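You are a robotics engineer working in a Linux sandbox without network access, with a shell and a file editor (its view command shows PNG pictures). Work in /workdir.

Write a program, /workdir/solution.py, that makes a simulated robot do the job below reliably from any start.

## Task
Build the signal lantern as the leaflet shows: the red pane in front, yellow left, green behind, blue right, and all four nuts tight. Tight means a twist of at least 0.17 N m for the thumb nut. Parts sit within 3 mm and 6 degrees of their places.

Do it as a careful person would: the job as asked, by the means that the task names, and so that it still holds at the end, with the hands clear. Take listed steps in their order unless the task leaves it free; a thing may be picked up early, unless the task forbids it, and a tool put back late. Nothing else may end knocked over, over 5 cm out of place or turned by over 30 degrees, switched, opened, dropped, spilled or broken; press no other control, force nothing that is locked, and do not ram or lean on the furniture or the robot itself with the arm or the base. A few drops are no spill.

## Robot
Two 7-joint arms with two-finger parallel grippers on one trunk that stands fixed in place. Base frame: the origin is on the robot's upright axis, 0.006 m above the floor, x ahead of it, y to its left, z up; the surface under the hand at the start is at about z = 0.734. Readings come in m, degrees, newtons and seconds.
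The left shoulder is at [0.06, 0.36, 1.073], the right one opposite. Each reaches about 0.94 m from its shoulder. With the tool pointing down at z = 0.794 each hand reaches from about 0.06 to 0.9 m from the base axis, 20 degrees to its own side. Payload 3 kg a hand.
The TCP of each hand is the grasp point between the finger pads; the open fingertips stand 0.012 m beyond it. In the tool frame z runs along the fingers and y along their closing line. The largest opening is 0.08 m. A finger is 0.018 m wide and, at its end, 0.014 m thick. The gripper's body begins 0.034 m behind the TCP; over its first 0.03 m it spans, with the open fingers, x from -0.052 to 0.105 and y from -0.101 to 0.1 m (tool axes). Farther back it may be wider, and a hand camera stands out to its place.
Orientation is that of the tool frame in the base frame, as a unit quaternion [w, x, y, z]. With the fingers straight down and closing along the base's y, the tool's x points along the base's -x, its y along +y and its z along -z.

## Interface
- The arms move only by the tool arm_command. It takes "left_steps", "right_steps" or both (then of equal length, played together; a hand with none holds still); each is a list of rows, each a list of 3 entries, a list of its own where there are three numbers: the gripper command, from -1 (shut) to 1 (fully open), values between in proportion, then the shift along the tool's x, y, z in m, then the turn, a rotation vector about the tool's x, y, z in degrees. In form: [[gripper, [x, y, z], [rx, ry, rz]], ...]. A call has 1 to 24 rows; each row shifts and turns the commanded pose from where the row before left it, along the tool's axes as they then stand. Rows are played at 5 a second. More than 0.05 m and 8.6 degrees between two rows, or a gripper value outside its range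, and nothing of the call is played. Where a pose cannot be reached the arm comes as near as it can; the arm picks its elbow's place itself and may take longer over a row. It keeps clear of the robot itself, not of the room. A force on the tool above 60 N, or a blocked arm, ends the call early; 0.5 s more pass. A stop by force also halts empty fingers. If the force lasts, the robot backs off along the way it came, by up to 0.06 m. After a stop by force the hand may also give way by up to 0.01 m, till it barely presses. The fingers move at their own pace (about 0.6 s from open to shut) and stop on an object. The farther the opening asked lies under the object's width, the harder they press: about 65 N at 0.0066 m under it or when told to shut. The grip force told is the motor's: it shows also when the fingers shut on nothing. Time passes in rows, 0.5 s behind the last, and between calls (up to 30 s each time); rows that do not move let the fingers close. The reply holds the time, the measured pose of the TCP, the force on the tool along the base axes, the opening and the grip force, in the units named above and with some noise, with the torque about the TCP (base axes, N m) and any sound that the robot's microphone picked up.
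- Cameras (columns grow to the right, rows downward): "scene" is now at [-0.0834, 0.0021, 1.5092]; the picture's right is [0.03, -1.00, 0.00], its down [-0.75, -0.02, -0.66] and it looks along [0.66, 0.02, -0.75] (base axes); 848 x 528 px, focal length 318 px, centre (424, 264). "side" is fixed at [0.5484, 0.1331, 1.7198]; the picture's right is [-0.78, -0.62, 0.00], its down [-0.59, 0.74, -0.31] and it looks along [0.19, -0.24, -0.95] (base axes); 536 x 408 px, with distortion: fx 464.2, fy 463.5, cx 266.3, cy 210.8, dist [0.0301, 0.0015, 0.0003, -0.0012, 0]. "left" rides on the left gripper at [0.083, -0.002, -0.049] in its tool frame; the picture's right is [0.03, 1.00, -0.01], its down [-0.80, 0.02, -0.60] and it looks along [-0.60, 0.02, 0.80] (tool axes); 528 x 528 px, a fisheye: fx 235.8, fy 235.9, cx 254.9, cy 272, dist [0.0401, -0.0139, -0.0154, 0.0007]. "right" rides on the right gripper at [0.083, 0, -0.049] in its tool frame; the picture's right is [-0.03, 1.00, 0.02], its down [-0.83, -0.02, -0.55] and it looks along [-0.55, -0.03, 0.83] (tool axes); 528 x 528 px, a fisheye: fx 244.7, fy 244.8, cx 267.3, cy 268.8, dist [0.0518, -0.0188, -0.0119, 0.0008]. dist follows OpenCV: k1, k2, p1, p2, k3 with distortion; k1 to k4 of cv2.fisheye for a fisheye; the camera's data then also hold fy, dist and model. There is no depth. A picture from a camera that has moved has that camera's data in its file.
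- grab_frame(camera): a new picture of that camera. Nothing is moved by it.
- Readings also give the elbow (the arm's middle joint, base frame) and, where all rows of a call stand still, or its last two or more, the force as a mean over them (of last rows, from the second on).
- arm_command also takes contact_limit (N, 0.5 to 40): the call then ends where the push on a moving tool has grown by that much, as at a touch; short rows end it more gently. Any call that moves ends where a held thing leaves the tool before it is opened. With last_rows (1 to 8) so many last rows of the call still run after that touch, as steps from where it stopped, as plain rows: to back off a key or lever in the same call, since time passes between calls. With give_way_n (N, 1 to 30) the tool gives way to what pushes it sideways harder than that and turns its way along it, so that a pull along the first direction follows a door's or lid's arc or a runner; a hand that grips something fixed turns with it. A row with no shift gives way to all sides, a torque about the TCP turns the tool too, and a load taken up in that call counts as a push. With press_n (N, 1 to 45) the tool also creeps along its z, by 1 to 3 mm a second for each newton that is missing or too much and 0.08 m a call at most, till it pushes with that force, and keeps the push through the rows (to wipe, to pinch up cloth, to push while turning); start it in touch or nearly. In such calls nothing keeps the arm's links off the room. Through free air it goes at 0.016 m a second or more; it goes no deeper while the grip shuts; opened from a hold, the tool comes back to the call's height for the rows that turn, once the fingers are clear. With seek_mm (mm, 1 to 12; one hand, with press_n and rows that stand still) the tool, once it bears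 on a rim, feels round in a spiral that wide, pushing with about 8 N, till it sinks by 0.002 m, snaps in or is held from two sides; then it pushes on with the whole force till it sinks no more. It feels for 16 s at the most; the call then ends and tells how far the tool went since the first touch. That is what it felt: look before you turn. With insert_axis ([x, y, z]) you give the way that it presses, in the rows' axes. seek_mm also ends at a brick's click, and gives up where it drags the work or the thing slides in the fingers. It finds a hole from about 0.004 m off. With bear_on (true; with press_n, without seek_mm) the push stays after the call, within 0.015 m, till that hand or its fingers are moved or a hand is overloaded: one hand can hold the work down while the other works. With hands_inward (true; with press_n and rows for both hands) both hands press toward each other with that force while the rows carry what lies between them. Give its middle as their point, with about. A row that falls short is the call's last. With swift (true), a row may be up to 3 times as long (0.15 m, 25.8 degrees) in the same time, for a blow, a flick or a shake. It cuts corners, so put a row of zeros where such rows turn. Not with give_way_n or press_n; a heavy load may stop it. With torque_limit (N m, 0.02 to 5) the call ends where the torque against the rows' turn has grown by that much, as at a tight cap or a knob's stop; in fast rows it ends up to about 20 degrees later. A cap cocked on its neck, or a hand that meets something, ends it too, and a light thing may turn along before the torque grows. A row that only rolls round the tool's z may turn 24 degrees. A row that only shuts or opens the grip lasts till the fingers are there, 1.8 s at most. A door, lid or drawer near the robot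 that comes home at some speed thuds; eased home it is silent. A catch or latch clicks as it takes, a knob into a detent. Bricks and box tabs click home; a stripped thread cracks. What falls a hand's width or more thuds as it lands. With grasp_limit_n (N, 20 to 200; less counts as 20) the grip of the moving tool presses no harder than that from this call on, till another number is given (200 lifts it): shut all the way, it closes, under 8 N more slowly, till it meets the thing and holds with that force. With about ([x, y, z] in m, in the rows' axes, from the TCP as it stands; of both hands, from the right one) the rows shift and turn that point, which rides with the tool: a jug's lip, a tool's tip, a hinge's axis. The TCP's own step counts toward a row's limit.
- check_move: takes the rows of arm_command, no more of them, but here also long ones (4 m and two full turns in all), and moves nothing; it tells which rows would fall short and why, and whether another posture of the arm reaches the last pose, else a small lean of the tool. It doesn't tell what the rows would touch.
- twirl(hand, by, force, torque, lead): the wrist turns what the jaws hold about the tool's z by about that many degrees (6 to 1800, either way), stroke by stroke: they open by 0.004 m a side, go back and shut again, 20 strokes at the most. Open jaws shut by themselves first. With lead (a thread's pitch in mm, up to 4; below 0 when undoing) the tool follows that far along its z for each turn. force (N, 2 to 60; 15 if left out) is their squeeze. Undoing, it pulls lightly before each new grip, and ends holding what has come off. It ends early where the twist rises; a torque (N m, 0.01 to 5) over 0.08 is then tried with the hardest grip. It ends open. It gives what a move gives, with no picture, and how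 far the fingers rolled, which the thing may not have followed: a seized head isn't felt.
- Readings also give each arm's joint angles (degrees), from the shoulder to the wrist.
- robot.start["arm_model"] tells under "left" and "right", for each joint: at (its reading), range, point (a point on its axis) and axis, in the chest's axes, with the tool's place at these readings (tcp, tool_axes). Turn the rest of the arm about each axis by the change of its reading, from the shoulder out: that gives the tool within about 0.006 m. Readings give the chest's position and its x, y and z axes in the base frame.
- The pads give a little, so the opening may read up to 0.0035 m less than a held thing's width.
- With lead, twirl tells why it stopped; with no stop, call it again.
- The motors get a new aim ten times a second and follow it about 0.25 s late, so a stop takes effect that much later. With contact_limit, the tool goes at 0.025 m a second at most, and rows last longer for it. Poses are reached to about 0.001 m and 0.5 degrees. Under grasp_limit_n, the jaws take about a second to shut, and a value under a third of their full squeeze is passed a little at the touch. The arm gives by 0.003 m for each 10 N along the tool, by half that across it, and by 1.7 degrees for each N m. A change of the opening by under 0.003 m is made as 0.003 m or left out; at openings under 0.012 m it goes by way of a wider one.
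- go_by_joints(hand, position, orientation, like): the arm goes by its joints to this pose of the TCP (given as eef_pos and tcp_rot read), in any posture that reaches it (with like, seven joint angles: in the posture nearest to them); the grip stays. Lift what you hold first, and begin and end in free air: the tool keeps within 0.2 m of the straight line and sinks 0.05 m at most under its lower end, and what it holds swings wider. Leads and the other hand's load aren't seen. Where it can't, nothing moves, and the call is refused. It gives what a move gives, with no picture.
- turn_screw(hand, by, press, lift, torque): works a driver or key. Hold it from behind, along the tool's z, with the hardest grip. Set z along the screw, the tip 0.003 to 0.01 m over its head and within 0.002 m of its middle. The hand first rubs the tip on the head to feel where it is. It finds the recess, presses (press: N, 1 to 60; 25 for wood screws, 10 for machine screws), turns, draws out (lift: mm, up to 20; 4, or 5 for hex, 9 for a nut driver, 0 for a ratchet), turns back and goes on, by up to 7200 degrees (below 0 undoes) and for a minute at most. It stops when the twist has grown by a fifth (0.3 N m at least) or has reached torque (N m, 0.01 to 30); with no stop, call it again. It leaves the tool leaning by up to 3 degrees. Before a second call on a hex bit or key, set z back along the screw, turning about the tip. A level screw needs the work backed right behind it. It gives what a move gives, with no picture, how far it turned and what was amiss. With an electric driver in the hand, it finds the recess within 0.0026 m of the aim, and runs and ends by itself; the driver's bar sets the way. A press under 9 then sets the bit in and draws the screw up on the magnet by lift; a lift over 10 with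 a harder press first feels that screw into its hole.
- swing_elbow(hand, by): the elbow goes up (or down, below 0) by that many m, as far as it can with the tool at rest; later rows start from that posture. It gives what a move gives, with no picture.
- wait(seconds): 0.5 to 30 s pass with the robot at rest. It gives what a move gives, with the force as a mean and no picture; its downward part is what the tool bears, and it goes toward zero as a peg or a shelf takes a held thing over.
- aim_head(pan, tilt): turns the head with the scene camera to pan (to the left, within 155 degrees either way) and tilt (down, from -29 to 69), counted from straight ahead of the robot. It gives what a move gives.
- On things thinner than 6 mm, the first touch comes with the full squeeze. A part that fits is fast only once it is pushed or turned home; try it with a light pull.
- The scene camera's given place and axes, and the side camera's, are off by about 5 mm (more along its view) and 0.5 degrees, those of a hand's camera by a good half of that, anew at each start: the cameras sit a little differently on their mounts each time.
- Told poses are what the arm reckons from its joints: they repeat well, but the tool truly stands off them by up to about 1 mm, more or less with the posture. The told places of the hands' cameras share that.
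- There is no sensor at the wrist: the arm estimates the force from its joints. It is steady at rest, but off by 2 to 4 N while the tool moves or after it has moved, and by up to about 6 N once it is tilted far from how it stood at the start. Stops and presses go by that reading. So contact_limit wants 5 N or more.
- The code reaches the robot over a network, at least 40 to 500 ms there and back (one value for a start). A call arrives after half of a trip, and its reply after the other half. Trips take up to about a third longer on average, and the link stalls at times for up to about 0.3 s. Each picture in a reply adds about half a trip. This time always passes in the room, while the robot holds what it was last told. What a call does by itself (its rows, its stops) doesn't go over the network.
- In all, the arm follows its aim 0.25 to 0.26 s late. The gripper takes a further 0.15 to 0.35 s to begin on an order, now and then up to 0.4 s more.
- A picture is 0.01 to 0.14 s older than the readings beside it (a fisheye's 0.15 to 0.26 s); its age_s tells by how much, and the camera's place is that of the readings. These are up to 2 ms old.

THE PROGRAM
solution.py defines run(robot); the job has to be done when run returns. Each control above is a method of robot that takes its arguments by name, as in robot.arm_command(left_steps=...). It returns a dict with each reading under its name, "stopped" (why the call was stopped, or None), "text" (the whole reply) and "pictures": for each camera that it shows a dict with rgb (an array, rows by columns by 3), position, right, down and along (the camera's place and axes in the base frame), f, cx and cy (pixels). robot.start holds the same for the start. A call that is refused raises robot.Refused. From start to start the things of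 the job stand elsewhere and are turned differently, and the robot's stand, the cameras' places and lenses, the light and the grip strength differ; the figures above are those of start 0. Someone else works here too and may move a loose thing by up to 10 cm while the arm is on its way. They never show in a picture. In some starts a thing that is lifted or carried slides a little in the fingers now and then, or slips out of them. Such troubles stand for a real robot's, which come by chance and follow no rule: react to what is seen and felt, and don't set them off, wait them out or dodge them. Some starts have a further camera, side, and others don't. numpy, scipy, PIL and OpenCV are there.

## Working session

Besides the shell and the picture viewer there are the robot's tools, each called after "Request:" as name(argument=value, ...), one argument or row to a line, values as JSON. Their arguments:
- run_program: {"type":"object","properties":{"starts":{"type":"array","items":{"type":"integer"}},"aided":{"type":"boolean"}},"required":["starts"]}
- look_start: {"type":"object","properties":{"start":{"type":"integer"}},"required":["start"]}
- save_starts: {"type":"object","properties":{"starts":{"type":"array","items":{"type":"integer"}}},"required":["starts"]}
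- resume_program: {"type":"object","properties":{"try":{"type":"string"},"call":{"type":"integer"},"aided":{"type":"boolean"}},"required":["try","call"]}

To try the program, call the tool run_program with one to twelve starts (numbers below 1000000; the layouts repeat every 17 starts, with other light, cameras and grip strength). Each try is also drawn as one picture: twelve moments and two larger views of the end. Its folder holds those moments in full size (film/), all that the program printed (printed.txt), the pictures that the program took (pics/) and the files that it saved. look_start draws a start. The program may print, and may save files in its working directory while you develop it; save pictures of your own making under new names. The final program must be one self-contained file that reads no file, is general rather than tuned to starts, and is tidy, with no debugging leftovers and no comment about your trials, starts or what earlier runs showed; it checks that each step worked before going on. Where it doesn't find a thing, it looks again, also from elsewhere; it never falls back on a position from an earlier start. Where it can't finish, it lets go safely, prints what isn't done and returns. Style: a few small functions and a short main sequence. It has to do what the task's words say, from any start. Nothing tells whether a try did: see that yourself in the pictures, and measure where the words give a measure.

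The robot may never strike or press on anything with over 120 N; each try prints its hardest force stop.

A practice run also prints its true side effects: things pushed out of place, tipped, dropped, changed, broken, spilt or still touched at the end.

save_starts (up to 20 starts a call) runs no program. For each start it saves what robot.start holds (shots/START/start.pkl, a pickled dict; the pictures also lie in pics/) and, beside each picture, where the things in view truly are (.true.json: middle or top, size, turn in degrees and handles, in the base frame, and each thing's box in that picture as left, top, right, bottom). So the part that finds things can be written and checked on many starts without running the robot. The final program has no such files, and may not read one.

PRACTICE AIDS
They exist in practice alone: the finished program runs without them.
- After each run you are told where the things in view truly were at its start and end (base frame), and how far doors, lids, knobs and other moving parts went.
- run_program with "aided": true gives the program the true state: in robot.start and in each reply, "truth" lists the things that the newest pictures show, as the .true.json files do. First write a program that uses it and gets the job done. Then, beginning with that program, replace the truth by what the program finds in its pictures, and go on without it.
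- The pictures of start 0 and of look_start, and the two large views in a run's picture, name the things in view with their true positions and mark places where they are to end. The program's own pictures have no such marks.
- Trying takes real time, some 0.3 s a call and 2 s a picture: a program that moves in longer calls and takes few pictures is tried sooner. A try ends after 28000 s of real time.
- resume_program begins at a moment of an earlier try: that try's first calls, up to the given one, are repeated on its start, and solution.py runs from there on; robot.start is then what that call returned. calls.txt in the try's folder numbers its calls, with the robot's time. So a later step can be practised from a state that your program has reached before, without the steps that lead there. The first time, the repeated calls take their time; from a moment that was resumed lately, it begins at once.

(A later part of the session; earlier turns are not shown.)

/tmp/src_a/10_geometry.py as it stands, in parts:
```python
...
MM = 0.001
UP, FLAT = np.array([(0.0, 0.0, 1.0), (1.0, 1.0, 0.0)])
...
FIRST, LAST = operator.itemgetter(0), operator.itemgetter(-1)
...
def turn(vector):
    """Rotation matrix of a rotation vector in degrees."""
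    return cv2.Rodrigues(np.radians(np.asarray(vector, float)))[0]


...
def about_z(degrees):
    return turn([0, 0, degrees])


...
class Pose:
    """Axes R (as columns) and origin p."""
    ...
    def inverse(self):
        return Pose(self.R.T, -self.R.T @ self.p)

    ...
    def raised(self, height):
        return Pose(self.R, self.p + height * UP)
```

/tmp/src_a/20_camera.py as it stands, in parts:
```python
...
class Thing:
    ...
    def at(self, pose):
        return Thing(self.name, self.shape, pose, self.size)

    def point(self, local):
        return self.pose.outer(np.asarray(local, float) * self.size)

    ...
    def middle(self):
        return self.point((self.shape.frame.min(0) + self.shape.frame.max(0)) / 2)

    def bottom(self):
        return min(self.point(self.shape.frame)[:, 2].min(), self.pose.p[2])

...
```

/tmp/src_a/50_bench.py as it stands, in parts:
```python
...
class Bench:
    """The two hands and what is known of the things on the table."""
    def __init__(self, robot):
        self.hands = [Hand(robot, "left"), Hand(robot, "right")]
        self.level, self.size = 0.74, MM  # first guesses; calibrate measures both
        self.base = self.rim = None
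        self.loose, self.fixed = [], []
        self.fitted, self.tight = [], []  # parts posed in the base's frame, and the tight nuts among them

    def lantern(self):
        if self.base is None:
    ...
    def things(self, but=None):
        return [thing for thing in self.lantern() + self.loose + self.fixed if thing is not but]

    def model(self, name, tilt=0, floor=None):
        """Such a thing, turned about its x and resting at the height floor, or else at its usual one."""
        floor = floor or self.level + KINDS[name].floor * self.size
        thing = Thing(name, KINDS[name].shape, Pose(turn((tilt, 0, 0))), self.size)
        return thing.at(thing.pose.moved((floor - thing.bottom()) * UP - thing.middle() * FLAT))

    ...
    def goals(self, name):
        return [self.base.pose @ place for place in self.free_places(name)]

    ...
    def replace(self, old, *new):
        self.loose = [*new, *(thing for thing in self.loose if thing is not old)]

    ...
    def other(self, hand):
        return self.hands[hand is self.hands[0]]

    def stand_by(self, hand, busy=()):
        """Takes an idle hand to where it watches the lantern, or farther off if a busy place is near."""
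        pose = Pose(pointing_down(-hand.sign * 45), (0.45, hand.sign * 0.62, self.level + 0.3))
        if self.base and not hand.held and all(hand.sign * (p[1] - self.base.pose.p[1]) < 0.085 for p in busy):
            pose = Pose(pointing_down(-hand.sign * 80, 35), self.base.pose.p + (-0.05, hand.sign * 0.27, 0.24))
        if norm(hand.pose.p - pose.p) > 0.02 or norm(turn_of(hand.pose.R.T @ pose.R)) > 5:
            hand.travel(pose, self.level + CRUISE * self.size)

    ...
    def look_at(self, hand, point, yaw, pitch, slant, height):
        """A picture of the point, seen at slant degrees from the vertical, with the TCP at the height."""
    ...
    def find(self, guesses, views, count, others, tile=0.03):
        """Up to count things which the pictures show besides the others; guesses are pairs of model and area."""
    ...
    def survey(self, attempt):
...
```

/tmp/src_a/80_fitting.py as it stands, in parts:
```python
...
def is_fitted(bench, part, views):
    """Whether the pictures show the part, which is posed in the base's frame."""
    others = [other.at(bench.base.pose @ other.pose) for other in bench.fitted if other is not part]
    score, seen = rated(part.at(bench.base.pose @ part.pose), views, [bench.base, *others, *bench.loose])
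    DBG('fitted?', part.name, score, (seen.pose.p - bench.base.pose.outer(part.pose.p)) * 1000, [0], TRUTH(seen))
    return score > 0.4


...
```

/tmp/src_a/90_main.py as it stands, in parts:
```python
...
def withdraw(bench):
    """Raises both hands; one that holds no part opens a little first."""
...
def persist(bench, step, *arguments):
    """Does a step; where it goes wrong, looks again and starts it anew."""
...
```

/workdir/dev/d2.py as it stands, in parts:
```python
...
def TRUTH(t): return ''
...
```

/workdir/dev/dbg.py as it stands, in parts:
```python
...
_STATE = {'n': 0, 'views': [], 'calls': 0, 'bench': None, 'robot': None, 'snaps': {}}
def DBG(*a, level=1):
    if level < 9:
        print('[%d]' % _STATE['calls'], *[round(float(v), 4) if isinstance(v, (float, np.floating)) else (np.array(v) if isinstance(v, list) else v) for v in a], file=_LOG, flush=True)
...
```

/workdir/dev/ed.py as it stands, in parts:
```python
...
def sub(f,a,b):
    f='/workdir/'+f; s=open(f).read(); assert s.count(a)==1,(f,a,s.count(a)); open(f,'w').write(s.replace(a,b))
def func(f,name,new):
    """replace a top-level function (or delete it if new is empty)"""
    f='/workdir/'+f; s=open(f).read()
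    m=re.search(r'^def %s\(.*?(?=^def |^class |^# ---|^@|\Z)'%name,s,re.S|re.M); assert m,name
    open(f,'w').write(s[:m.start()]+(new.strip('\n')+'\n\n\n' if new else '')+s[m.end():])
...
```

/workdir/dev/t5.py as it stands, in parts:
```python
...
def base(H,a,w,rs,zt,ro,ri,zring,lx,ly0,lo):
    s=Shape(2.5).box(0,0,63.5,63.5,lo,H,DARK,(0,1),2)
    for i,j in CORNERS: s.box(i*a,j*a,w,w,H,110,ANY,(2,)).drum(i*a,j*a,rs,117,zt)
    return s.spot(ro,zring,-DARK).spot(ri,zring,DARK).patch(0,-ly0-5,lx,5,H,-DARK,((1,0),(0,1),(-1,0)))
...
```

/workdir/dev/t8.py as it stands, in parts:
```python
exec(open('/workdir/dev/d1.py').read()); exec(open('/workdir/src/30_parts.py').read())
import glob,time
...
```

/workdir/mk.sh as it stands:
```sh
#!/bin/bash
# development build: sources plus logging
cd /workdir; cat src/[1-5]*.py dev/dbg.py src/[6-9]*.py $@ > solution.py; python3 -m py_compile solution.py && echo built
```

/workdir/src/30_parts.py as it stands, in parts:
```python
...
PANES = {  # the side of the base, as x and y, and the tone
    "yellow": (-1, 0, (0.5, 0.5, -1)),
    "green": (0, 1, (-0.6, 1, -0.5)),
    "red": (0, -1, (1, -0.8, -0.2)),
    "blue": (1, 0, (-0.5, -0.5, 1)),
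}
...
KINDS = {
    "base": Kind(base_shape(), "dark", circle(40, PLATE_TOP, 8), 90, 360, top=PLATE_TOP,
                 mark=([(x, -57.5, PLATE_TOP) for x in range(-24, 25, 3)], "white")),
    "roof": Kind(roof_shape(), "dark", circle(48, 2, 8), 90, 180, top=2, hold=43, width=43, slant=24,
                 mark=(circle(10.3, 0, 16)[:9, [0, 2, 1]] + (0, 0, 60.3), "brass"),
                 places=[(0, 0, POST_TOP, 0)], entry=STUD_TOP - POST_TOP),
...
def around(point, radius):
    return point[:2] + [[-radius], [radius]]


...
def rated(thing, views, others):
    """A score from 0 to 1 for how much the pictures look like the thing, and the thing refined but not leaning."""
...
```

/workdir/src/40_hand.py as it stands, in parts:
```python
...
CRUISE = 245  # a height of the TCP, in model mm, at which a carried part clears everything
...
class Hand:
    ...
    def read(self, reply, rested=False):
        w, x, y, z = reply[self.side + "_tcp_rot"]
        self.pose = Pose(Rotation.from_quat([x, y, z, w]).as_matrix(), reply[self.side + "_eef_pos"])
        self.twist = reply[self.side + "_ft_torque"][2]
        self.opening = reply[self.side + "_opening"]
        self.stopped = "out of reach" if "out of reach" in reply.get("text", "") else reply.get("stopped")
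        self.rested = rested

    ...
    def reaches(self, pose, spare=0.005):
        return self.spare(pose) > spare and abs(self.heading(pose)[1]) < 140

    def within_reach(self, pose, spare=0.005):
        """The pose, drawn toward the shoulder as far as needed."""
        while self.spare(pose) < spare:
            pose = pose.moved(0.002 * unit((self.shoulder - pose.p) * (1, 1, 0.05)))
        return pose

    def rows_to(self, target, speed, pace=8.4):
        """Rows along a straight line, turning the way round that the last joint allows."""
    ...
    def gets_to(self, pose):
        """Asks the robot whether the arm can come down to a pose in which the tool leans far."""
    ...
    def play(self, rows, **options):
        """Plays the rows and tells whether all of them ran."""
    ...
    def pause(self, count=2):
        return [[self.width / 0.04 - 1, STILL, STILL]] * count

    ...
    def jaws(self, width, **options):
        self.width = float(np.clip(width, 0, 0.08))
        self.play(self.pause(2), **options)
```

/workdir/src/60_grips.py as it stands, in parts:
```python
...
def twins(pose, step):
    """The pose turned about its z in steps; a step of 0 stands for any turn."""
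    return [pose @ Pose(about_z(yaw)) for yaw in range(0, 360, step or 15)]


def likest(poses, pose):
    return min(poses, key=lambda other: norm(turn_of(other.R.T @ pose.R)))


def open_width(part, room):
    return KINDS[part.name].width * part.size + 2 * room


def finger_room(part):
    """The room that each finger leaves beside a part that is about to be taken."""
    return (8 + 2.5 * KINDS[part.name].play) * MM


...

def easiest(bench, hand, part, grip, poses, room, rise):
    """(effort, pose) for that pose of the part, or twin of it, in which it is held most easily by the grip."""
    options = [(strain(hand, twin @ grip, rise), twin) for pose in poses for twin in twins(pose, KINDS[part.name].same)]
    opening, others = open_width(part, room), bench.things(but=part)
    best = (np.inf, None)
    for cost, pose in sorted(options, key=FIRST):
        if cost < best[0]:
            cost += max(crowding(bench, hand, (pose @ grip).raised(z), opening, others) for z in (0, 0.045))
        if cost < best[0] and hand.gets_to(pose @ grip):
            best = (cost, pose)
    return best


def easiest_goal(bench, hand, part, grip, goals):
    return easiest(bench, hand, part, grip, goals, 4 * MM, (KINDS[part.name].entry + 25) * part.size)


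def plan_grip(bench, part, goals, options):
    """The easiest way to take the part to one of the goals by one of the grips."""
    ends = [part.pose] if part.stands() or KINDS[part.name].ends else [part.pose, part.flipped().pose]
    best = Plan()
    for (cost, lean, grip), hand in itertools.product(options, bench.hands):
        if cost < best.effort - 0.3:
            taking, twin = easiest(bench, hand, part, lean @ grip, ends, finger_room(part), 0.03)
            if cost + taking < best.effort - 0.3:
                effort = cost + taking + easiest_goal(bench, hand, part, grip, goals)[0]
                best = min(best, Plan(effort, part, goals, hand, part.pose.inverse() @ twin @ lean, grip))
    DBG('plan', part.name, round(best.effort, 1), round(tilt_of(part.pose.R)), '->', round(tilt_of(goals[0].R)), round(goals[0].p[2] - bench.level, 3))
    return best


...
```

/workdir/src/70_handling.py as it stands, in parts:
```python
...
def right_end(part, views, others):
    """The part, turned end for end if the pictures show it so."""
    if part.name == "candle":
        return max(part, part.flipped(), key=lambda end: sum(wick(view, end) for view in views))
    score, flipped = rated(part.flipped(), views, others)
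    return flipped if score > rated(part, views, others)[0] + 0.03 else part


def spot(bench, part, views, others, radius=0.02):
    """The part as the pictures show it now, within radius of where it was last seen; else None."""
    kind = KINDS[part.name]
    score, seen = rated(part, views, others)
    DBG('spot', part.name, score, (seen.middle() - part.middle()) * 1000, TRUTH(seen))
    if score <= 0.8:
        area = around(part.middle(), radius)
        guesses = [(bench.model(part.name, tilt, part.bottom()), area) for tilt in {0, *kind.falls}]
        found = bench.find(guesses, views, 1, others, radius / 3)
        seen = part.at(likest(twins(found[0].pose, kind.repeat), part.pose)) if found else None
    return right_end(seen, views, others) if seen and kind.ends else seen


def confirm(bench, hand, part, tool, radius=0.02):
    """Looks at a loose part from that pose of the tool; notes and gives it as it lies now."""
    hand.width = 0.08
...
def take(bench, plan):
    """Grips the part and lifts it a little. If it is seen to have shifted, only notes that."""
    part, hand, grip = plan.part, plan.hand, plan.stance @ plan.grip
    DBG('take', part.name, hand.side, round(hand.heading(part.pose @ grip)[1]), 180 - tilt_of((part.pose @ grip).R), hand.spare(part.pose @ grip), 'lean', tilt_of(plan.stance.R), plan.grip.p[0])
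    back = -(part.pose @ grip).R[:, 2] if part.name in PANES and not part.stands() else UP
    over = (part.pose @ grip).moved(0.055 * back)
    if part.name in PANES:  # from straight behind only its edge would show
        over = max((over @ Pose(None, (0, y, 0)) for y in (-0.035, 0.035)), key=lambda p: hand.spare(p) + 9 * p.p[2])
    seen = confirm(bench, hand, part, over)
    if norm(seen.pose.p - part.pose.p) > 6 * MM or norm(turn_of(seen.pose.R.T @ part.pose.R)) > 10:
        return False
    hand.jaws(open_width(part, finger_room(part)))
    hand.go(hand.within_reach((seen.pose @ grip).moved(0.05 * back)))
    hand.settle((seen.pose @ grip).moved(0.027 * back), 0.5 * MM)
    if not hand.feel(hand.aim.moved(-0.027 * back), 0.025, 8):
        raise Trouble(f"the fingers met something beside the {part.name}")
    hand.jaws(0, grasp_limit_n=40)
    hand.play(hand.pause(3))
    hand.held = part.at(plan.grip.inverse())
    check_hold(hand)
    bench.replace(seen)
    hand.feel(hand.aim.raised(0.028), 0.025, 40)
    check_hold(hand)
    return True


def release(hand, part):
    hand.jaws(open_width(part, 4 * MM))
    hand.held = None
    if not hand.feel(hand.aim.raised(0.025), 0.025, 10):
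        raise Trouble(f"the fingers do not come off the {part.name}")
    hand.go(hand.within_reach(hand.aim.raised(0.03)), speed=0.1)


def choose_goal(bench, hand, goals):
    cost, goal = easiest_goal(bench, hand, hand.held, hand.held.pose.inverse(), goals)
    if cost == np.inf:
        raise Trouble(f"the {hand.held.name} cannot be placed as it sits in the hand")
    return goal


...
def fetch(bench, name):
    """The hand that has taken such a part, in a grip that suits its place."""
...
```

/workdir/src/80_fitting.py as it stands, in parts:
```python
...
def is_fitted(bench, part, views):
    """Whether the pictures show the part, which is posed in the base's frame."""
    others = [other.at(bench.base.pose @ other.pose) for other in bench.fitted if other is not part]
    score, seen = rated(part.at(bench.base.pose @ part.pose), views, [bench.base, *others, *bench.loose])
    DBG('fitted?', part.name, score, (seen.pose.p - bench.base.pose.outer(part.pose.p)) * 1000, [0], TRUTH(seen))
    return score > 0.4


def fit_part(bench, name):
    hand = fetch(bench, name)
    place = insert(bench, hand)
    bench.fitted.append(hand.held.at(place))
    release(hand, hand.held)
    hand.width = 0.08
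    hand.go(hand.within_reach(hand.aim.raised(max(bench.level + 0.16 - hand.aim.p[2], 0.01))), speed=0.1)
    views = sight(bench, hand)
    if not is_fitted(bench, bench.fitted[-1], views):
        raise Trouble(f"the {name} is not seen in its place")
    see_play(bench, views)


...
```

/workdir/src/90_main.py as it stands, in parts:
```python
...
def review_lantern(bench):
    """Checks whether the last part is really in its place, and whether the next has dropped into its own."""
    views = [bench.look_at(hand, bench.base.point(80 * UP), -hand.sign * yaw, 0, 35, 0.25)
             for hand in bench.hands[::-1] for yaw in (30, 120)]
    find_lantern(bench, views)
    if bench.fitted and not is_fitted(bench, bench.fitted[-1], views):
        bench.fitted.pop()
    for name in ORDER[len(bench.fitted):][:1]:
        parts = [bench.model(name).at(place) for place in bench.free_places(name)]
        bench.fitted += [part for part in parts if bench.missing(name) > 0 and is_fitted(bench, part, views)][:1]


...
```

View /workdir/pics/a.png

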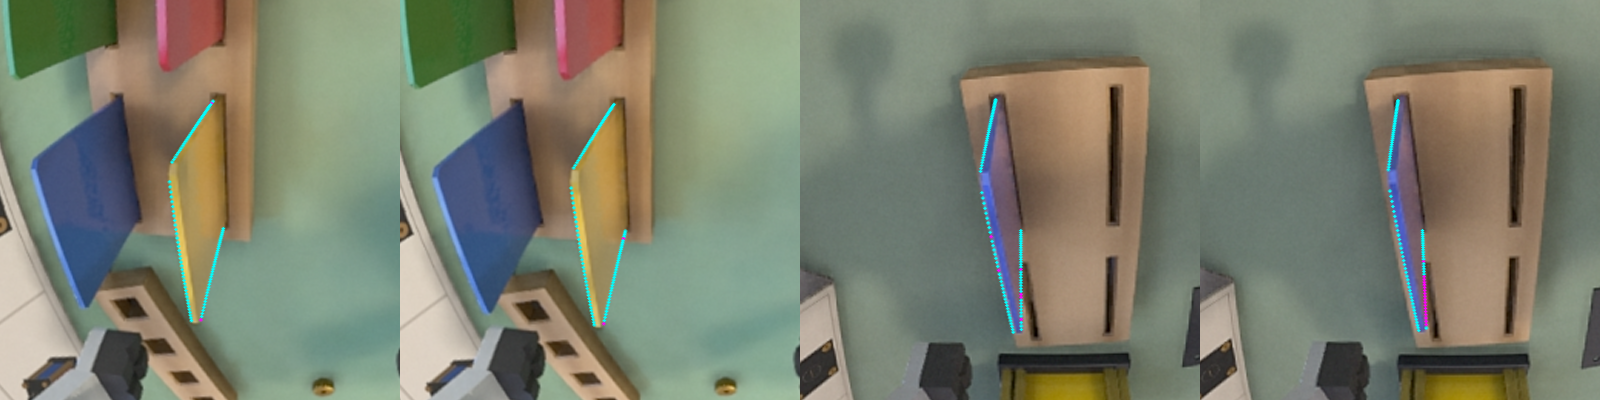

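```bash
cd /workdir && cat > /tmp/e.py <<'E'
exec(open('/workdir/dev/ed.py').read())
P='src/30_parts.py'; B='src/50_bench.py'; G='src/60_grips.py'; T='src/70_handling.py'; F='src/80_fitting.py'; M='src/90_main.py'
func(T,'spot','''
def spot(bench, part, views, others, radius=0.02):
    """The part as the pictures show it now, within radius of where it was last seen; else None."""
    kind, ratings = KINDS[part.name], [rated(part, views, others)]
    if ratings[0][0] < 0.8:
        area = around(part.middle(), radius)
        guesses = [(bench.model(part.name, tilt, part.bottom()), area) for tilt in {0, *kind.falls}]
        for near in bench.find(guesses, views, 1, others, radius / 3):
            ratings.append(rated(part.at(likest(twins(near.pose, kind.repeat), part.pose)), views, others))
    score, seen = max(ratings, key=FIRST)
    DBG('spot', part.name, [s for s, _ in ratings], (seen.middle() - part.middle()) * 1000, TRUTH(seen))
    if score < 0.62:
        return None
    return right_end(seen, views, others) if kind.ends else seen
''')
sub(T,"    hand.jaws(open_width(part, 4 * MM))\n    hand.held = None","    hand.jaws(clear_width(part))\n    hand.held = None")
sub(T,"open_width(part, finger_room(part))","clear_width(part)")
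func(G,'finger_room','''
def clear_width(part):
    """The opening with which the fingers come down beside a part, and leave it again."""
    return open_width(part, (8 + 2.5 * KINDS[part.name].play) * MM)
''')
sub(G,"def easiest(bench, hand, part, grip, poses, room, rise):","def easiest(bench, hand, part, grip, poses, rise):")
sub(G,"open_width(part, room), bench.things(but=part)","clear_width(part), bench.things(but=part)")
sub(G,"goals, 4 * MM, (KINDS","goals, (KINDS")
sub(G,"ends, finger_room(part), 0.03)","ends, 0.03)")
sub(B,"""tight nuts among them
""","""tight nuts among them
        self.checked = 0  # how many of them have been seen in their places
""")
sub(F,"""is not seen in its place")
""","""is not seen in its place")
    bench.checked = len(bench.fitted)
""")
sub(F,"    return score > 0.4\n","    return score > (0.35 if part.name in PANES else 0.55)\n")
sub(M,"""    if bench.fitted and not is_fitted(bench, bench.fitted[-1], views):
""","""    if bench.fitted[bench.checked:] and not is_fitted(bench, bench.fitted[-1], views):
""")
E
python3 /tmp/e.py; cat > dev/x2.py <<'E'
def drop(bench, hand, k):
    goal = choose_goal(bench, hand, bench.goals(hand.held.name)) @ hand.held.pose.inverse()
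    bench.stand_by(bench.other(hand), (hand.pose.p, goal.p))
    z = bench.level + CRUISE * bench.size
    a, b = (hand.within_reach(p.raised(z - p.p[2])) for p in (hand.aim, goal))
    rows = hand.rows_to(a, 0.13) + hand.rows_to(b, 0.13); n = 1 + int(k * (len(rows) - 2))
    rows = rows[:n + 3]
    for row in rows[n:]:
        row[0] = max(open_width(hand.held, 2.5 * MM), 0.0125) / 0.04 - 1
    hand.play(rows); hand.aim = hand.pose; hand.jaws(0.08); hand.play(hand.pause(10))
    name, hand.held = hand.held.name, None
    return name

def run(robot):
    bench = Bench(robot); bench.survey(0); persist(bench, make_room, bench)
    rng = np.random.default_rng(int(bench.level * 1e7))
    def truths():
        T = {}
        for hand in bench.hands:
            for x, y in ((0.61, 0.12), (0.56, 0.31)):
                bench.look_at(hand, np.array([x, hand.sign * y, bench.level]), 0, -12, 0, 0.3)
                T.update({(t['name'], *t['centre']): t for t in _STATE['truth']})
        return T.values()
    for names in (list(PANES), ['nut', 'nut', 'nut', 'candle', 'roof']):
        ks = []
        for name in names:
            try:
                ks.append(round(rng.random(), 2)); drop(bench, fetch(bench, name), ks[-1])
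            except Trouble as t:
                print('x', t); withdraw(bench)
        print(ks, [(t['name'].replace('lantern ', '')[:3], round(t['centre'][0], 2), round(t['centre'][1], 2), round((t['centre'][2] - bench.level) * 1000), t['tilt']) for t in truths() if any(n in t['name'] for n in names)])
        if names[0] != 'nut':
            [bench.look_at(hand, bench.base.point(80 * UP), -hand.sign * yaw, 0, 35, 0.25) for hand in bench.hands[::-1] for yaw in (30, 120)]
E
./mk.sh dev/x2.py
```

```text
built
```

Request:
run_program(
  starts=[0,1,3,8,9,11,15,4],
  aided=true,
)

```text
start 0: the program ran to its end; ended at 508 s after 227 calls; force stops 0; side effects: lantern roof was dropped, not set down; picture: runs/025_start0/film.png
truly, at the start (base frame, m): lantern base middle [0.715, -0.035, 0.796], turned 87.0 degrees; lantern candle middle [0.651, 0.078, 0.76], turned 143.0 degrees; corner post middle [0.747, 0.229, 0.789], turned 95.0 degrees; corner post middle [0.752, 0.178, 0.789], turned 95.0 degrees; corner post middle [0.756, 0.127, 0.789], turned 95.0 degrees; corner post middle [0.761, 0.076, 0.789], turned -80.0 degrees; blue pane middle [0.833, -0.189, 0.788], turned 76.0 degrees; red pane middle [0.753, -0.28, 0.788], turned -104.0 degrees; green pane middle [0.779, -0.175, 0.788], turned 76.0 degrees; yellow pane middle [0.807, -0.294, 0.788], turned -104.0 degrees; lantern roof middle [0.457, -0.063, 0.769], turned -107.0 degrees; thumb nut middle [0.567, 0.112, 0.741], turned -94.0 degrees; thumb nut middle [0.633, 0.151, 0.741], turned -92.0 degrees; thumb nut middle [0.445, 0.053, 0.741], turned -103.0 degrees; thumb nut middle [0.689, 0.191, 0.741], turned -71.0 degrees; post rack middle [0.754, 0.153, 0.745],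 turned -85.0 degrees
truly, at the end (base frame, m): 
[0.92, 0.22, 0.03, 0.45] [('blu', 0.74, -0.06, 9, 83), ('red', 0.76, -0.28, 53, 6), ('gre', 0.78, -0.17, 53, 6), ('yel', 0.82, -0.01, 1, 90)]
[0.52, 0.64, 0.76, 0.92, 0.35] []

start 1: the program ran to its end; ended at 454 s after 236 calls; force stops 0; side effects: lantern nut1 was dropped, not set down; picture: runs/025_start1/film.png
truly, at the start (base frame, m): lantern base middle [0.65, -0.043, 0.807], turned -120.0 degrees; lantern candle middle [0.777, 0.102, 0.77], turned -138.0 degrees; corner post middle [0.693, 0.243, 0.799], turned 85.0 degrees; corner post middle [0.689, 0.192, 0.799], turned 85.0 degrees; corner post middle [0.685, 0.14, 0.799], turned -100.0 degrees; corner post middle [0.681, 0.089, 0.799], turned 175.0 degrees; blue pane middle [0.741, -0.27, 0.798], turned 84.0 degrees; red pane middle [0.797, -0.276, 0.798], turned -96.0 degrees; green pane middle [0.785, -0.384, 0.798], turned -96.0 degrees; yellow pane middle [0.729, -0.378, 0.798], turned 84.0 degrees; lantern roof middle [0.598, -0.279, 0.78], turned 64.0 degrees; thumb nut middle [0.528, 0.101, 0.752], turned -64.0 degrees; thumb nut middle [0.52, 0.189, 0.752], turned -130.0 degrees; thumb nut middle [0.504, 0.048, 0.752], turned -70.0 degrees; thumb nut middle [0.606, 0.281, 0.752], turned -63.0 degrees; post rack middle [0.687, 0.166, 0.756], turned -95.0 degrees
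truly, at the end (base frame, m): lantern base middle [0.613, -0.051, 0.807], turned -119.0 degrees; lantern candle middle [0.722, 0.048, 0.77], turned -122.0 degrees; corner post middle [0.693, 0.243, 0.799], turned 85.0 degrees; corner post middle [0.689, 0.192, 0.799], turned 85.0 degrees; corner post middle [0.685, 0.14, 0.799], turned -100.0 degrees; corner post middle [0.681, 0.089, 0.799], turned 175.0 degrees; blue pane middle [0.62, -0.171, 0.746], turned 73.0 degrees; red pane middle [0.605, -0.054, 0.772], turned 157.0 degrees; green pane middle [0.718, -0.123, 0.746], turned -121.0 degrees; yellow pane middle [0.727, -0.379, 0.798], turned 84.0 degrees; lantern roof middle [0.589, -0.259, 0.781], turned 67.0 degrees; thumb nut middle [0.528, 0.101, 0.752], turned -64.0 degrees; thumb nut middle [0.452, 0.025, 0.755], turned -119.0 degrees; thumb nut middle [0.456, -0.338, 0.755], turned 36.0 degrees; thumb nut middle [0.606, 0.281, 0.752], turned -63.0 degrees; post rack middle [0.687, 0.166, 0.756], turned -95.0 degrees
[0.01, 0.69, 0.91, 0.66] [('blu', 0.62, -0.18, 3, 89), ('red', 0.6, -0.05, 27, 90), ('gre', 0.72, -0.12, 1, 90), ('yel', 0.73, -0.38, 53, 2)]
[0.13, 0.89, 0.91, 0.56, 0.06] [('can', 0.72, 0.05, 25, 0), ('roo', 0.59, -0.26, 36, 1), ('thu', 0.53, 0.1, 7, 0), ('thu', 0.45, 0.03, 10, 90), ('thu', 0.46, -0.34, 10, 90), ('thu', 0.61, 0.28, 7, 0)]

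start 3: the program ran to its end; ended at 468 s after 233 calls; force stops 0; side effects: lantern nut0 was dropped, not set down; picture: runs/025_start3/film.png
truly, at the start (base frame, m): lantern base middle [0.679, -0.026, 0.797], turned 114.0 degrees; lantern candle middle [0.523, -0.076, 0.759], turned 94.0 degrees; corner post middle [0.762, 0.244, 0.789], turned 10.0 degrees; corner post middle [0.772, 0.192, 0.789], turned 102.0 degrees; corner post middle [0.783, 0.14, 0.789], turned 102.0 degrees; corner post middle [0.793, 0.088, 0.789], turned 102.0 degrees; blue pane middle [0.78, -0.338, 0.788], turned 84.0 degrees; red pane middle [0.848, -0.232, 0.788], turned -96.0 degrees; green pane middle [0.791, -0.227, 0.788], turned 84.0 degrees; yellow pane middle [0.837, -0.344, 0.788], turned -96.0 degrees; lantern roof middle [0.584, -0.306, 0.769], turned -67.0 degrees; thumb nut middle [0.641, 0.123, 0.74], turned -58.0 degrees; thumb nut middle [0.696, 0.234, 0.74], turned -151.0 degrees; thumb nut middle [0.479, 0.132, 0.74], turned 47.0 degrees; thumb nut middle [0.563, 0.215, 0.74], turned 122.0 degrees; post rack middle [0.777, 0.166, 0.744], turned -78.0 degrees
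truly, at the end (base frame, m): lantern base middle [0.641, -0.011, 0.797], turned 113.0 degrees; lantern candle middle [0.568, -0.065, 0.759], turned 99.0 degrees; corner post middle [0.762, 0.244, 0.789], turned 10.0 degrees; corner post middle [0.772, 0.192, 0.789], turned 102.0 degrees; corner post middle [0.783, 0.14, 0.789], turned 102.0 degrees; corner post middle [0.793, 0.088, 0.789], turned 102.0 degrees; blue pane middle [0.698, -0.294, 0.737], turned -41.0 degrees; red pane middle [0.899, -0.238, 0.749], turned -95.0 degrees; green pane middle [0.683, -0.218, 0.734], turned 110.0 degrees; yellow pane middle [0.675, -0.081, 0.746], turned -151.0 degrees; lantern roof middle [0.595, -0.314, 0.769], turned -66.0 degrees; thumb nut middle [0.642, 0.124, 0.74], turned -59.0 degrees; thumb nut middle [0.696, 0.234, 0.74], turned -151.0 degrees; thumb nut middle [0.478, 0.132, 0.74], turned 46.0 degrees; thumb nut middle [0.58, 0.136, 0.74], turned 115.0 degrees; post rack middle [0.777, 0.166, 0.744], turned -78.0 degrees
[0.81, 0.46, 0.2, 0.29] [('blu', 0.7, -0.3, 4, 87), ('red', 0.9, -0.24, 16, 108), ('gre', 0.65, -0.24, 3, 88), ('yel', 0.68, -0.08, 13, 77)]
[0.47, 0.32, 0.1, 0.46, 0.21] [('can', 0.57, -0.07, 26, 70), ('roo', 0.59, -0.31, 36, 0), ('thu', 0.64, 0.12, 7, 0), ('thu', 0.7, 0.23, 7, 0), ('thu', 0.48, 0.13, 7, 0), ('thu', 0.58, 0.14, 7, 0)]

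start 8: the program ran to its end; ended at 452 s after 231 calls; force stops 0; side effects: lantern roof was dropped, not set down; picture: runs/025_start8/film.png
truly, at the start (base frame, m): lantern base middle [0.677, -0.011, 0.811], turned -68.0 degrees; lantern candle middle [0.411, 0.052, 0.773], turned -48.0 degrees; corner post middle [0.783, 0.296, 0.803], turned 173.0 degrees; corner post middle [0.778, 0.242, 0.803], turned 90.0 degrees; corner post middle [0.773, 0.189, 0.803], turned -98.0 degrees; corner post middle [0.768, 0.135, 0.803], turned 85.0 degrees; blue pane middle [0.763, -0.315, 0.802], turned 55.0 degrees; red pane middle [0.715, -0.281, 0.802], turned -125.0 degrees; green pane middle [0.829, -0.222, 0.802], turned 55.0 degrees; yellow pane middle [0.781, -0.188, 0.802], turned -125.0 degrees; lantern roof middle [0.454, -0.221, 0.782], turned -139.0 degrees; thumb nut middle [0.663, 0.164, 0.753], turned 114.0 degrees; thumb nut middle [0.502, 0.085, 0.753], turned -41.0 degrees; thumb nut middle [0.466, 0.203, 0.753], turned -103.0 degrees; thumb nut middle [0.552, 0.155, 0.753], turned -103.0 degrees; pane rack middle [0.772, -0.251, 0.758], turned -125.0 degrees
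truly, at the end (base frame, m): lantern base middle [0.644, -0.008, 0.811], turned -67.0 degrees; lantern candle middle [0.455, 0.019, 0.773], turned -42.0 degrees; corner post middle [0.783, 0.296, 0.803], turned 173.0 degrees; corner post middle [0.778, 0.242, 0.803], turned 90.0 degrees; corner post middle [0.773, 0.189, 0.803], turned -98.0 degrees; corner post middle [0.768, 0.135, 0.803], turned 85.0 degrees; blue pane middle [0.552, -0.15, 0.747], turned 132.0 degrees; red pane middle [0.675, -0.211, 0.761], turned 167.0 degrees; green pane middle [0.737, -0.153, 0.764], turned 65.0 degrees; yellow pane middle [0.713, -0.203, 0.763], turned 131.0 degrees; lantern roof middle [0.469, -0.203, 0.784], turned -141.0 degrees; thumb nut middle [0.659, 0.132, 0.753], turned 109.0 degrees; thumb nut middle [0.502, 0.085, 0.753], turned -41.0 degrees; thumb nut middle [0.467, 0.204, 0.753], turned -103.0 degrees; thumb nut middle [0.597, 0.0, 0.769], turned -108.0 degrees; post rack middle [0.775, 0.215, 0.757], turned -95.0 degrees
[0.37, 0.31, 0.7, 0.73] [('blu', 0.55, -0.16, 3, 88), ('red', 0.68, -0.21, 15, 87), ('gre', 0.74, -0.15, 18, 107), ('yel', 0.71, -0.2, 17, 94)]
[0.02, 0.79, 0.44, 0.53, 0.12] [('can', 0.46, 0.02, 27, 0), ('roo', 0.47, -0.2, 38, 1), ('thu', 0.66, 0.13, 7, 0), ('thu', 0.5, 0.09, 7, 0), ('thu', 0.47, 0.2, 7, 0), ('thu', 0.6, 0.0, 23, 0)]

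start 9: the program ran to its end; ended at 453 s after 225 calls; force stops 0; side effects: lantern roof was dropped, not set down; lantern candle was dropped, not set down; lantern nut2 was dropped, not set down; picture: runs/025_start9/film.png
truly, at the start (base frame, m): lantern base middle [0.541, 0.04, 0.81], turned -112.0 degrees; lantern candle middle [0.732, 0.075, 0.77], turned -8.0 degrees; corner post middle [0.794, 0.342, 0.802], turned -78.0 degrees; corner post middle [0.8, 0.286, 0.802], turned -172.0 degrees; corner post middle [0.805, 0.23, 0.802], turned 96.0 degrees; corner post middle [0.81, 0.174, 0.802], turned -78.0 degrees; blue pane middle [0.803, -0.12, 0.801], turned 93.0 degrees; red pane middle [0.81, -0.238, 0.801], turned 93.0 degrees; green pane middle [0.749, -0.242, 0.801], turned 93.0 degrees; yellow pane middle [0.742, -0.124, 0.801], turned 93.0 degrees; lantern roof middle [0.611, -0.204, 0.78], turned 96.0 degrees; thumb nut middle [0.618, 0.224, 0.75], turned 40.0 degrees; thumb nut middle [0.602, 0.172, 0.75], turned -87.0 degrees; thumb nut middle [0.682, 0.279, 0.75], turned -2.0 degrees; thumb nut middle [0.573, 0.371, 0.75], turned -60.0 degrees; pane rack middle [0.776, -0.181, 0.755], turned -87.0 degrees
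truly, at the end (base frame, m): 
[0.85, 0.85, 0.27, 0.94] [('blu', 0.38, 0.03, 1, 90), ('red', 0.73, -0.47, 1, 90), ('gre', 0.56, -0.08, 10, 90), ('yel', 0.6, 0.06, 68, 10)]
[0.02, 0.04, 0.67, 0.58, 0.07] []

start 11: the program ran to its end; ended at 465 s after 243 calls; force stops 0; side effects: lantern blue was dropped, not set down; picture: runs/025_start11/film.png
truly, at the start (base frame, m): lantern base middle [0.746, 0.03, 0.799], turned 104.0 degrees; lantern candle middle [0.537, 0.383, 0.762], turned 123.0 degrees; corner post middle [0.76, 0.387, 0.792], turned 87.0 degrees; corner post middle [0.758, 0.334, 0.792], turned 87.0 degrees; corner post middle [0.755, 0.281, 0.792], turned 83.0 degrees; corner post middle [0.753, 0.228, 0.792], turned 174.0 degrees; blue pane middle [0.741, -0.242, 0.791], turned 110.0 degrees; red pane middle [0.703, -0.137, 0.791], turned 110.0 degrees; green pane middle [0.649, -0.157, 0.791], turned 110.0 degrees; yellow pane middle [0.687, -0.262, 0.791], turned -71.0 degrees; lantern roof middle [0.487, -0.132, 0.771], turned -65.0 degrees; thumb nut middle [0.586, 0.123, 0.742], turned -56.0 degrees; thumb nut middle [0.479, 0.197, 0.742], turned -52.0 degrees; thumb nut middle [0.634, 0.274, 0.742], turned 77.0 degrees; thumb nut middle [0.596, 0.33, 0.742], turned -69.0 degrees; pane rack middle [0.695, -0.2, 0.748], turned -70.0 degrees
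truly, at the end (base frame, m): lantern base middle [0.629, 0.012, 0.799], turned 105.0 degrees; lantern candle middle [0.615, 0.054, 0.777], turned 98.0 degrees; corner post middle [0.76, 0.387, 0.792], turned 87.0 degrees; corner post middle [0.758, 0.334, 0.792], turned 87.0 degrees; corner post middle [0.755, 0.281, 0.792], turned 83.0 degrees; corner post middle [0.753, 0.228, 0.792], turned 174.0 degrees; blue pane middle [0.74, -0.244, 0.799], turned 110.0 degrees; red pane middle [0.676, -0.114, 0.764], turned 122.0 degrees; green pane middle [0.689, -0.159, 0.762], turned 97.0 degrees; yellow pane middle [0.63, -0.064, 0.776], turned -138.0 degrees; lantern roof middle [0.486, -0.133, 0.771], turned -63.0 degrees; thumb nut middle [0.828, -0.018, 0.742], turned 73.0 degrees; thumb nut middle [0.524, 0.149, 0.742], turned -55.0 degrees; thumb nut middle [0.659, 0.134, 0.742], turned 70.0 degrees; thumb nut middle [0.596, 0.33, 0.742], turned -69.0 degrees; post rack middle [0.757, 0.308, 0.747], turned -93.0 degrees
[0.93, 0.77, 0.72, 0.23] [('blu', 0.74, -0.24, 63, 16), ('red', 0.68, -0.11, 28, 88), ('gre', 0.69, -0.16, 26, 90), ('yel', 0.63, -0.06, 40, 37)]
[0.78, 0.45, 0.65, 0.94, 0.15] [('can', 0.61, 0.05, 41, 0), ('roo', 0.49, -0.13, 35, 0), ('thu', 0.83, -0.02, 6, 0), ('thu', 0.52, 0.15, 6, 0), ('thu', 0.66, 0.13, 6, 0), ('thu', 0.6, 0.33, 6, 0)]

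start 15: the program ran to its end; ended at 465 s after 216 calls; force stops 0; side effects: lantern roof was dropped, not set down; picture: runs/025_start15/film.png
truly, at the start (base frame, m): lantern base middle [0.552, 0.003, 0.804], turned -92.0 degrees; lantern candle middle [0.825, 0.005, 0.767], turned -2.0 degrees; corner post middle [0.716, 0.254, 0.796], turned -87.0 degrees; corner post middle [0.718, 0.202, 0.796], turned -95.0 degrees; corner post middle [0.72, 0.15, 0.796], turned 92.0 degrees; corner post middle [0.722, 0.098, 0.796], turned 92.0 degrees; blue pane middle [0.791, -0.181, 0.795], turned 124.0 degrees; red pane middle [0.744, -0.213, 0.795], turned -56.0 degrees; green pane middle [0.729, -0.09, 0.795], turned -56.0 degrees; yellow pane middle [0.682, -0.122, 0.795], turned 124.0 degrees; lantern roof middle [0.479, -0.191, 0.776], turned 124.0 degrees; thumb nut middle [0.658, 0.151, 0.748], turned -79.0 degrees; thumb nut middle [0.636, 0.232, 0.748], turned -60.0 degrees; thumb nut middle [0.546, 0.181, 0.748], turned -78.0 degrees; thumb nut middle [0.546, 0.137, 0.748], turned 45.0 degrees; pane rack middle [0.736, -0.152, 0.753], turned -56.0 degrees
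truly, at the end (base frame, m): lantern base middle [0.552, 0.003, 0.804], turned -92.0 degrees; lantern candle middle [0.741, -0.024, 0.759], turned -121.0 degrees; corner post middle [0.716, 0.254, 0.796], turned -87.0 degrees; corner post middle [0.718, 0.202, 0.796], turned -95.0 degrees; corner post middle [0.72, 0.15, 0.796], turned 92.0 degrees; corner post middle [0.722, 0.098, 0.796], turned 92.0 degrees; blue pane middle [0.42, 0.007, 0.742], turned 175.0 degrees; red pane middle [0.581, -0.253, 0.742], turned -37.0 degrees; green pane middle [0.669, -0.114, 0.767], turned -3.0 degrees; yellow pane middle [0.628, -0.044, 0.786], turned 63.0 degrees; lantern roof middle [0.478, -0.191, 0.776], turned 126.0 degrees; thumb nut middle [0.658, 0.151, 0.748], turned -79.0 degrees; thumb nut middle [0.626, 0.18, 0.748], turned -73.0 degrees; thumb nut middle [0.549, 0.178, 0.748], turned -78.0 degrees; thumb nut middle [0.68, 0.25, 0.751], turned 80.0 degrees; post rack middle [0.719, 0.176, 0.752], turned -88.0 degrees
[0.49, 0.96, 0.84, 0.88] [('blu', 0.42, 0.01, 1, 90), ('red', 0.55, -0.22, 3, 91), ('gre', 0.67, -0.11, 26, 90), ('yel', 0.63, -0.04, 45, 24)]
[0.55, 0.55, 0.61, 0.59, 0.32] [('can', 0.74, -0.02, 18, 90), ('roo', 0.48, -0.19, 35, 0), ('thu', 0.66, 0.15, 7, 0), ('thu', 0.63, 0.18, 7, 0), ('thu', 0.55, 0.18, 7, 0), ('thu', 0.68, 0.25, 10, 90)]

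start 4: the program ran to its end; ended at 469 s after 224 calls; force stops 0; side effects: lantern red was dropped, not set down; picture: runs/025_start4/film.png
truly, at the start (base frame, m): lantern base middle [0.719, 0.0, 0.811], turned 94.0 degrees; lantern candle middle [0.591, 0.09, 0.773], turned 145.0 degrees; corner post middle [0.723, 0.277, 0.803], turned 104.0 degrees; corner post middle [0.735, 0.226, 0.803], turned 104.0 degrees; corner post middle [0.748, 0.175, 0.803], turned -76.0 degrees; corner post middle [0.76, 0.124, 0.803], turned 104.0 degrees; blue pane middle [0.695, -0.182, 0.802], turned 117.0 degrees; red pane middle [0.694, -0.307, 0.802], turned -63.0 degrees; green pane middle [0.745, -0.281, 0.802], turned 117.0 degrees; yellow pane middle [0.644, -0.208, 0.802], turned -63.0 degrees; lantern roof middle [0.434, -0.113, 0.783], turned -88.0 degrees; thumb nut middle [0.591, 0.156, 0.754], turned -82.0 degrees; thumb nut middle [0.63, 0.229, 0.754], turned -61.0 degrees; thumb nut middle [0.489, 0.151, 0.754], turned -86.0 degrees; thumb nut middle [0.522, 0.217, 0.754], turned -87.0 degrees; pane rack middle [0.695, -0.244, 0.76], turned -63.0 degrees
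truly, at the end (base frame, m): lantern base middle [0.608, -0.031, 0.811], turned 92.0 degrees; lantern candle middle [0.596, 0.1, 0.766], turned -177.0 degrees; corner post middle [0.723, 0.277, 0.803], turned 104.0 degrees; corner post middle [0.735, 0.226, 0.803], turned 104.0 degrees; corner post middle [0.748, 0.175, 0.803], turned -76.0 degrees; corner post middle [0.76, 0.124, 0.803], turned 104.0 degrees; blue pane middle [0.796, 0.049, 0.75], turned -87.0 degrees; red pane middle [0.727, -0.023, 0.749], turned -97.0 degrees; green pane middle [0.672, -0.25, 0.773], turned 136.0 degrees; yellow pane middle [0.61, -0.133, 0.77], turned -177.0 degrees; lantern roof middle [0.596, -0.039, 0.91], turned -88.0 degrees; thumb nut middle [0.591, 0.156, 0.754], turned -82.0 degrees; thumb nut middle [0.613, 0.165, 0.754], turned -72.0 degrees; thumb nut middle [0.49, 0.15, 0.754], turned -86.0 degrees; thumb nut middle [0.519, 0.215, 0.754], turned -88.0 degrees; post rack middle [0.742, 0.2, 0.759], turned -76.0 degrees
[0.97, 0.32, 0.93, 0.57] [('blu', 0.8, 0.05, 3, 90), ('red', 0.73, -0.02, 2, 90), ('gre', 0.67, -0.25, 26, 90), ('yel', 0.61, -0.13, 23, 85)]
[0.22, 0.38, 0.37, 0.67, 0.94] [('can', 0.6, 0.1, 19, 90), ('roo', 0.6, -0.04, 163, 0), ('thu', 0.59, 0.16, 7, 0), ('thu', 0.61, 0.17, 7, 0), ('thu', 0.49, 0.15, 7, 0), ('thu', 0.52, 0.21, 7, 0)]
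```

```bash
cd /workdir && cat > dev/x3.py <<'E'
def run(robot):
    bench = Bench(robot)
    for hand in bench.hands[::-1]:
        s = hand.sign
        bench.stand_by(hand)
        def row(points, inward):
            out = ''
            for p in points:
                for roll in (90, -90):
                    for off in (-40, -20, 0, 20, 40):
                        R = about_z(inward + s * off) @ turn((0, 90, 0)) @ about_z(roll * s)
                        pose = Pose(R, (*p, 0.74))
                        out += ('#' if hand.gets_to(pose) else '.') if hand.reaches(pose) else '_'
                    out += ' '
                out += '| '
            return out
        for y in (0.56, 0.66, 0.78):
            print(hand.side[0], 'side', y, row([(x, s * y) for x in (0.33, 0.43, 0.53, 0.63)], -s * 90))
        for x in (0.24, 0.34):
            print(hand.side[0], 'near', x, row([(x, s * y) for y in (0.0, 0.4, 0.55, 0.7)], 0))
E
./mk.sh dev/x3.py
```

```text
built
```

Request:
run_program(
  starts=[7],
  aided=true,
)

```text
start 7: the program ran to its end; ended at 75 s after 234 calls; force stops 0; side effects: none; picture: runs/026_start7/film.png
truly, at the start (base frame, m): lantern base middle [0.484, 0.025, 0.796], turned 113.0 degrees; lantern candle middle [0.743, 0.007, 0.758], turned 100.0 degrees; corner post middle [0.79, 0.278, 0.788], turned 75.0 degrees; corner post middle [0.776, 0.226, 0.788], turned 68.0 degrees; corner post middle [0.762, 0.175, 0.788], turned 75.0 degrees; corner post middle [0.748, 0.123, 0.788], turned 165.0 degrees; blue pane middle [0.841, -0.248, 0.787], turned 83.0 degrees; red pane middle [0.783, -0.24, 0.787], turned 83.0 degrees; green pane middle [0.856, -0.136, 0.787], turned -97.0 degrees; yellow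 pane middle [0.798, -0.128, 0.787], turned -97.0 degrees; lantern roof middle [0.471, -0.258, 0.767], turned 145.0 degrees; thumb nut middle [0.495, 0.162, 0.738], turned -90.0 degrees; thumb nut middle [0.675, 0.272, 0.738], turned -89.0 degrees; thumb nut middle [0.508, 0.217, 0.738], turned 48.0 degrees; thumb nut middle [0.691, 0.123, 0.738], turned -67.0 degrees; post rack middle [0.769, 0.2, 0.742], turned -105.0 degrees
truly, at the end (base frame, m): lantern base middle [0.484, 0.025, 0.796], turned 113.0 degrees; lantern candle middle [0.743, 0.007, 0.758], turned 100.0 degrees; corner post middle [0.79, 0.278, 0.788], turned 75.0 degrees; corner post middle [0.776, 0.226, 0.788], turned 68.0 degrees; corner post middle [0.762, 0.175, 0.788], turned 75.0 degrees; corner post middle [0.748, 0.123, 0.788], turned 165.0 degrees; blue pane middle [0.841, -0.248, 0.787], turned 83.0 degrees; red pane middle [0.783, -0.24, 0.787], turned 83.0 degrees; green pane middle [0.856, -0.136, 0.787], turned -97.0 degrees; yellow pane middle [0.798, -0.128, 0.787], turned -97.0 degrees; lantern roof middle [0.471, -0.258, 0.767], turned 145.0 degrees; thumb nut middle [0.495, 0.162, 0.738], turned -90.0 degrees; thumb nut middle [0.675, 0.272, 0.738], turned -89.0 degrees; thumb nut middle [0.508, 0.217, 0.738], turned 48.0 degrees; thumb nut middle [0.691, 0.123, 0.738], turned -67.0 degrees
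r side 0.56 ____# ##### | ____. ##### | ___#. _.### | ___.. __.## | 
r side 0.66 #____ ##### | ____# _.### | ____. __.## | ____. ___.# | 
r side 0.78 _____ __.## | _____ ___.# | ____. ____# | ____. ____. | 
r near 0.24 ..... ____. | ..... ...__ | ..... #.... | _#... ####. | 
r near 0.34 ..... ____. | ..... ...__ | #.... ###._ | #.... ####. | 
l side 0.56 ____# ##### | ____. ##### | ___#. _.### | ___.. __.## | 
l side 0.66 #____ ##### | ____# _.### | ____. __.## | ____. ___.# | 
l side 0.78 _____ __.## | _____ ___.# | ____. ____# | ____. ____. | 
l near 0.24 ..... ____. | ..... ...__ | ..... #.... | _#... ####. | 
l near 0.34 ..... ____. | ..... ...__ | #.... ###._ | #.... ####. |
```

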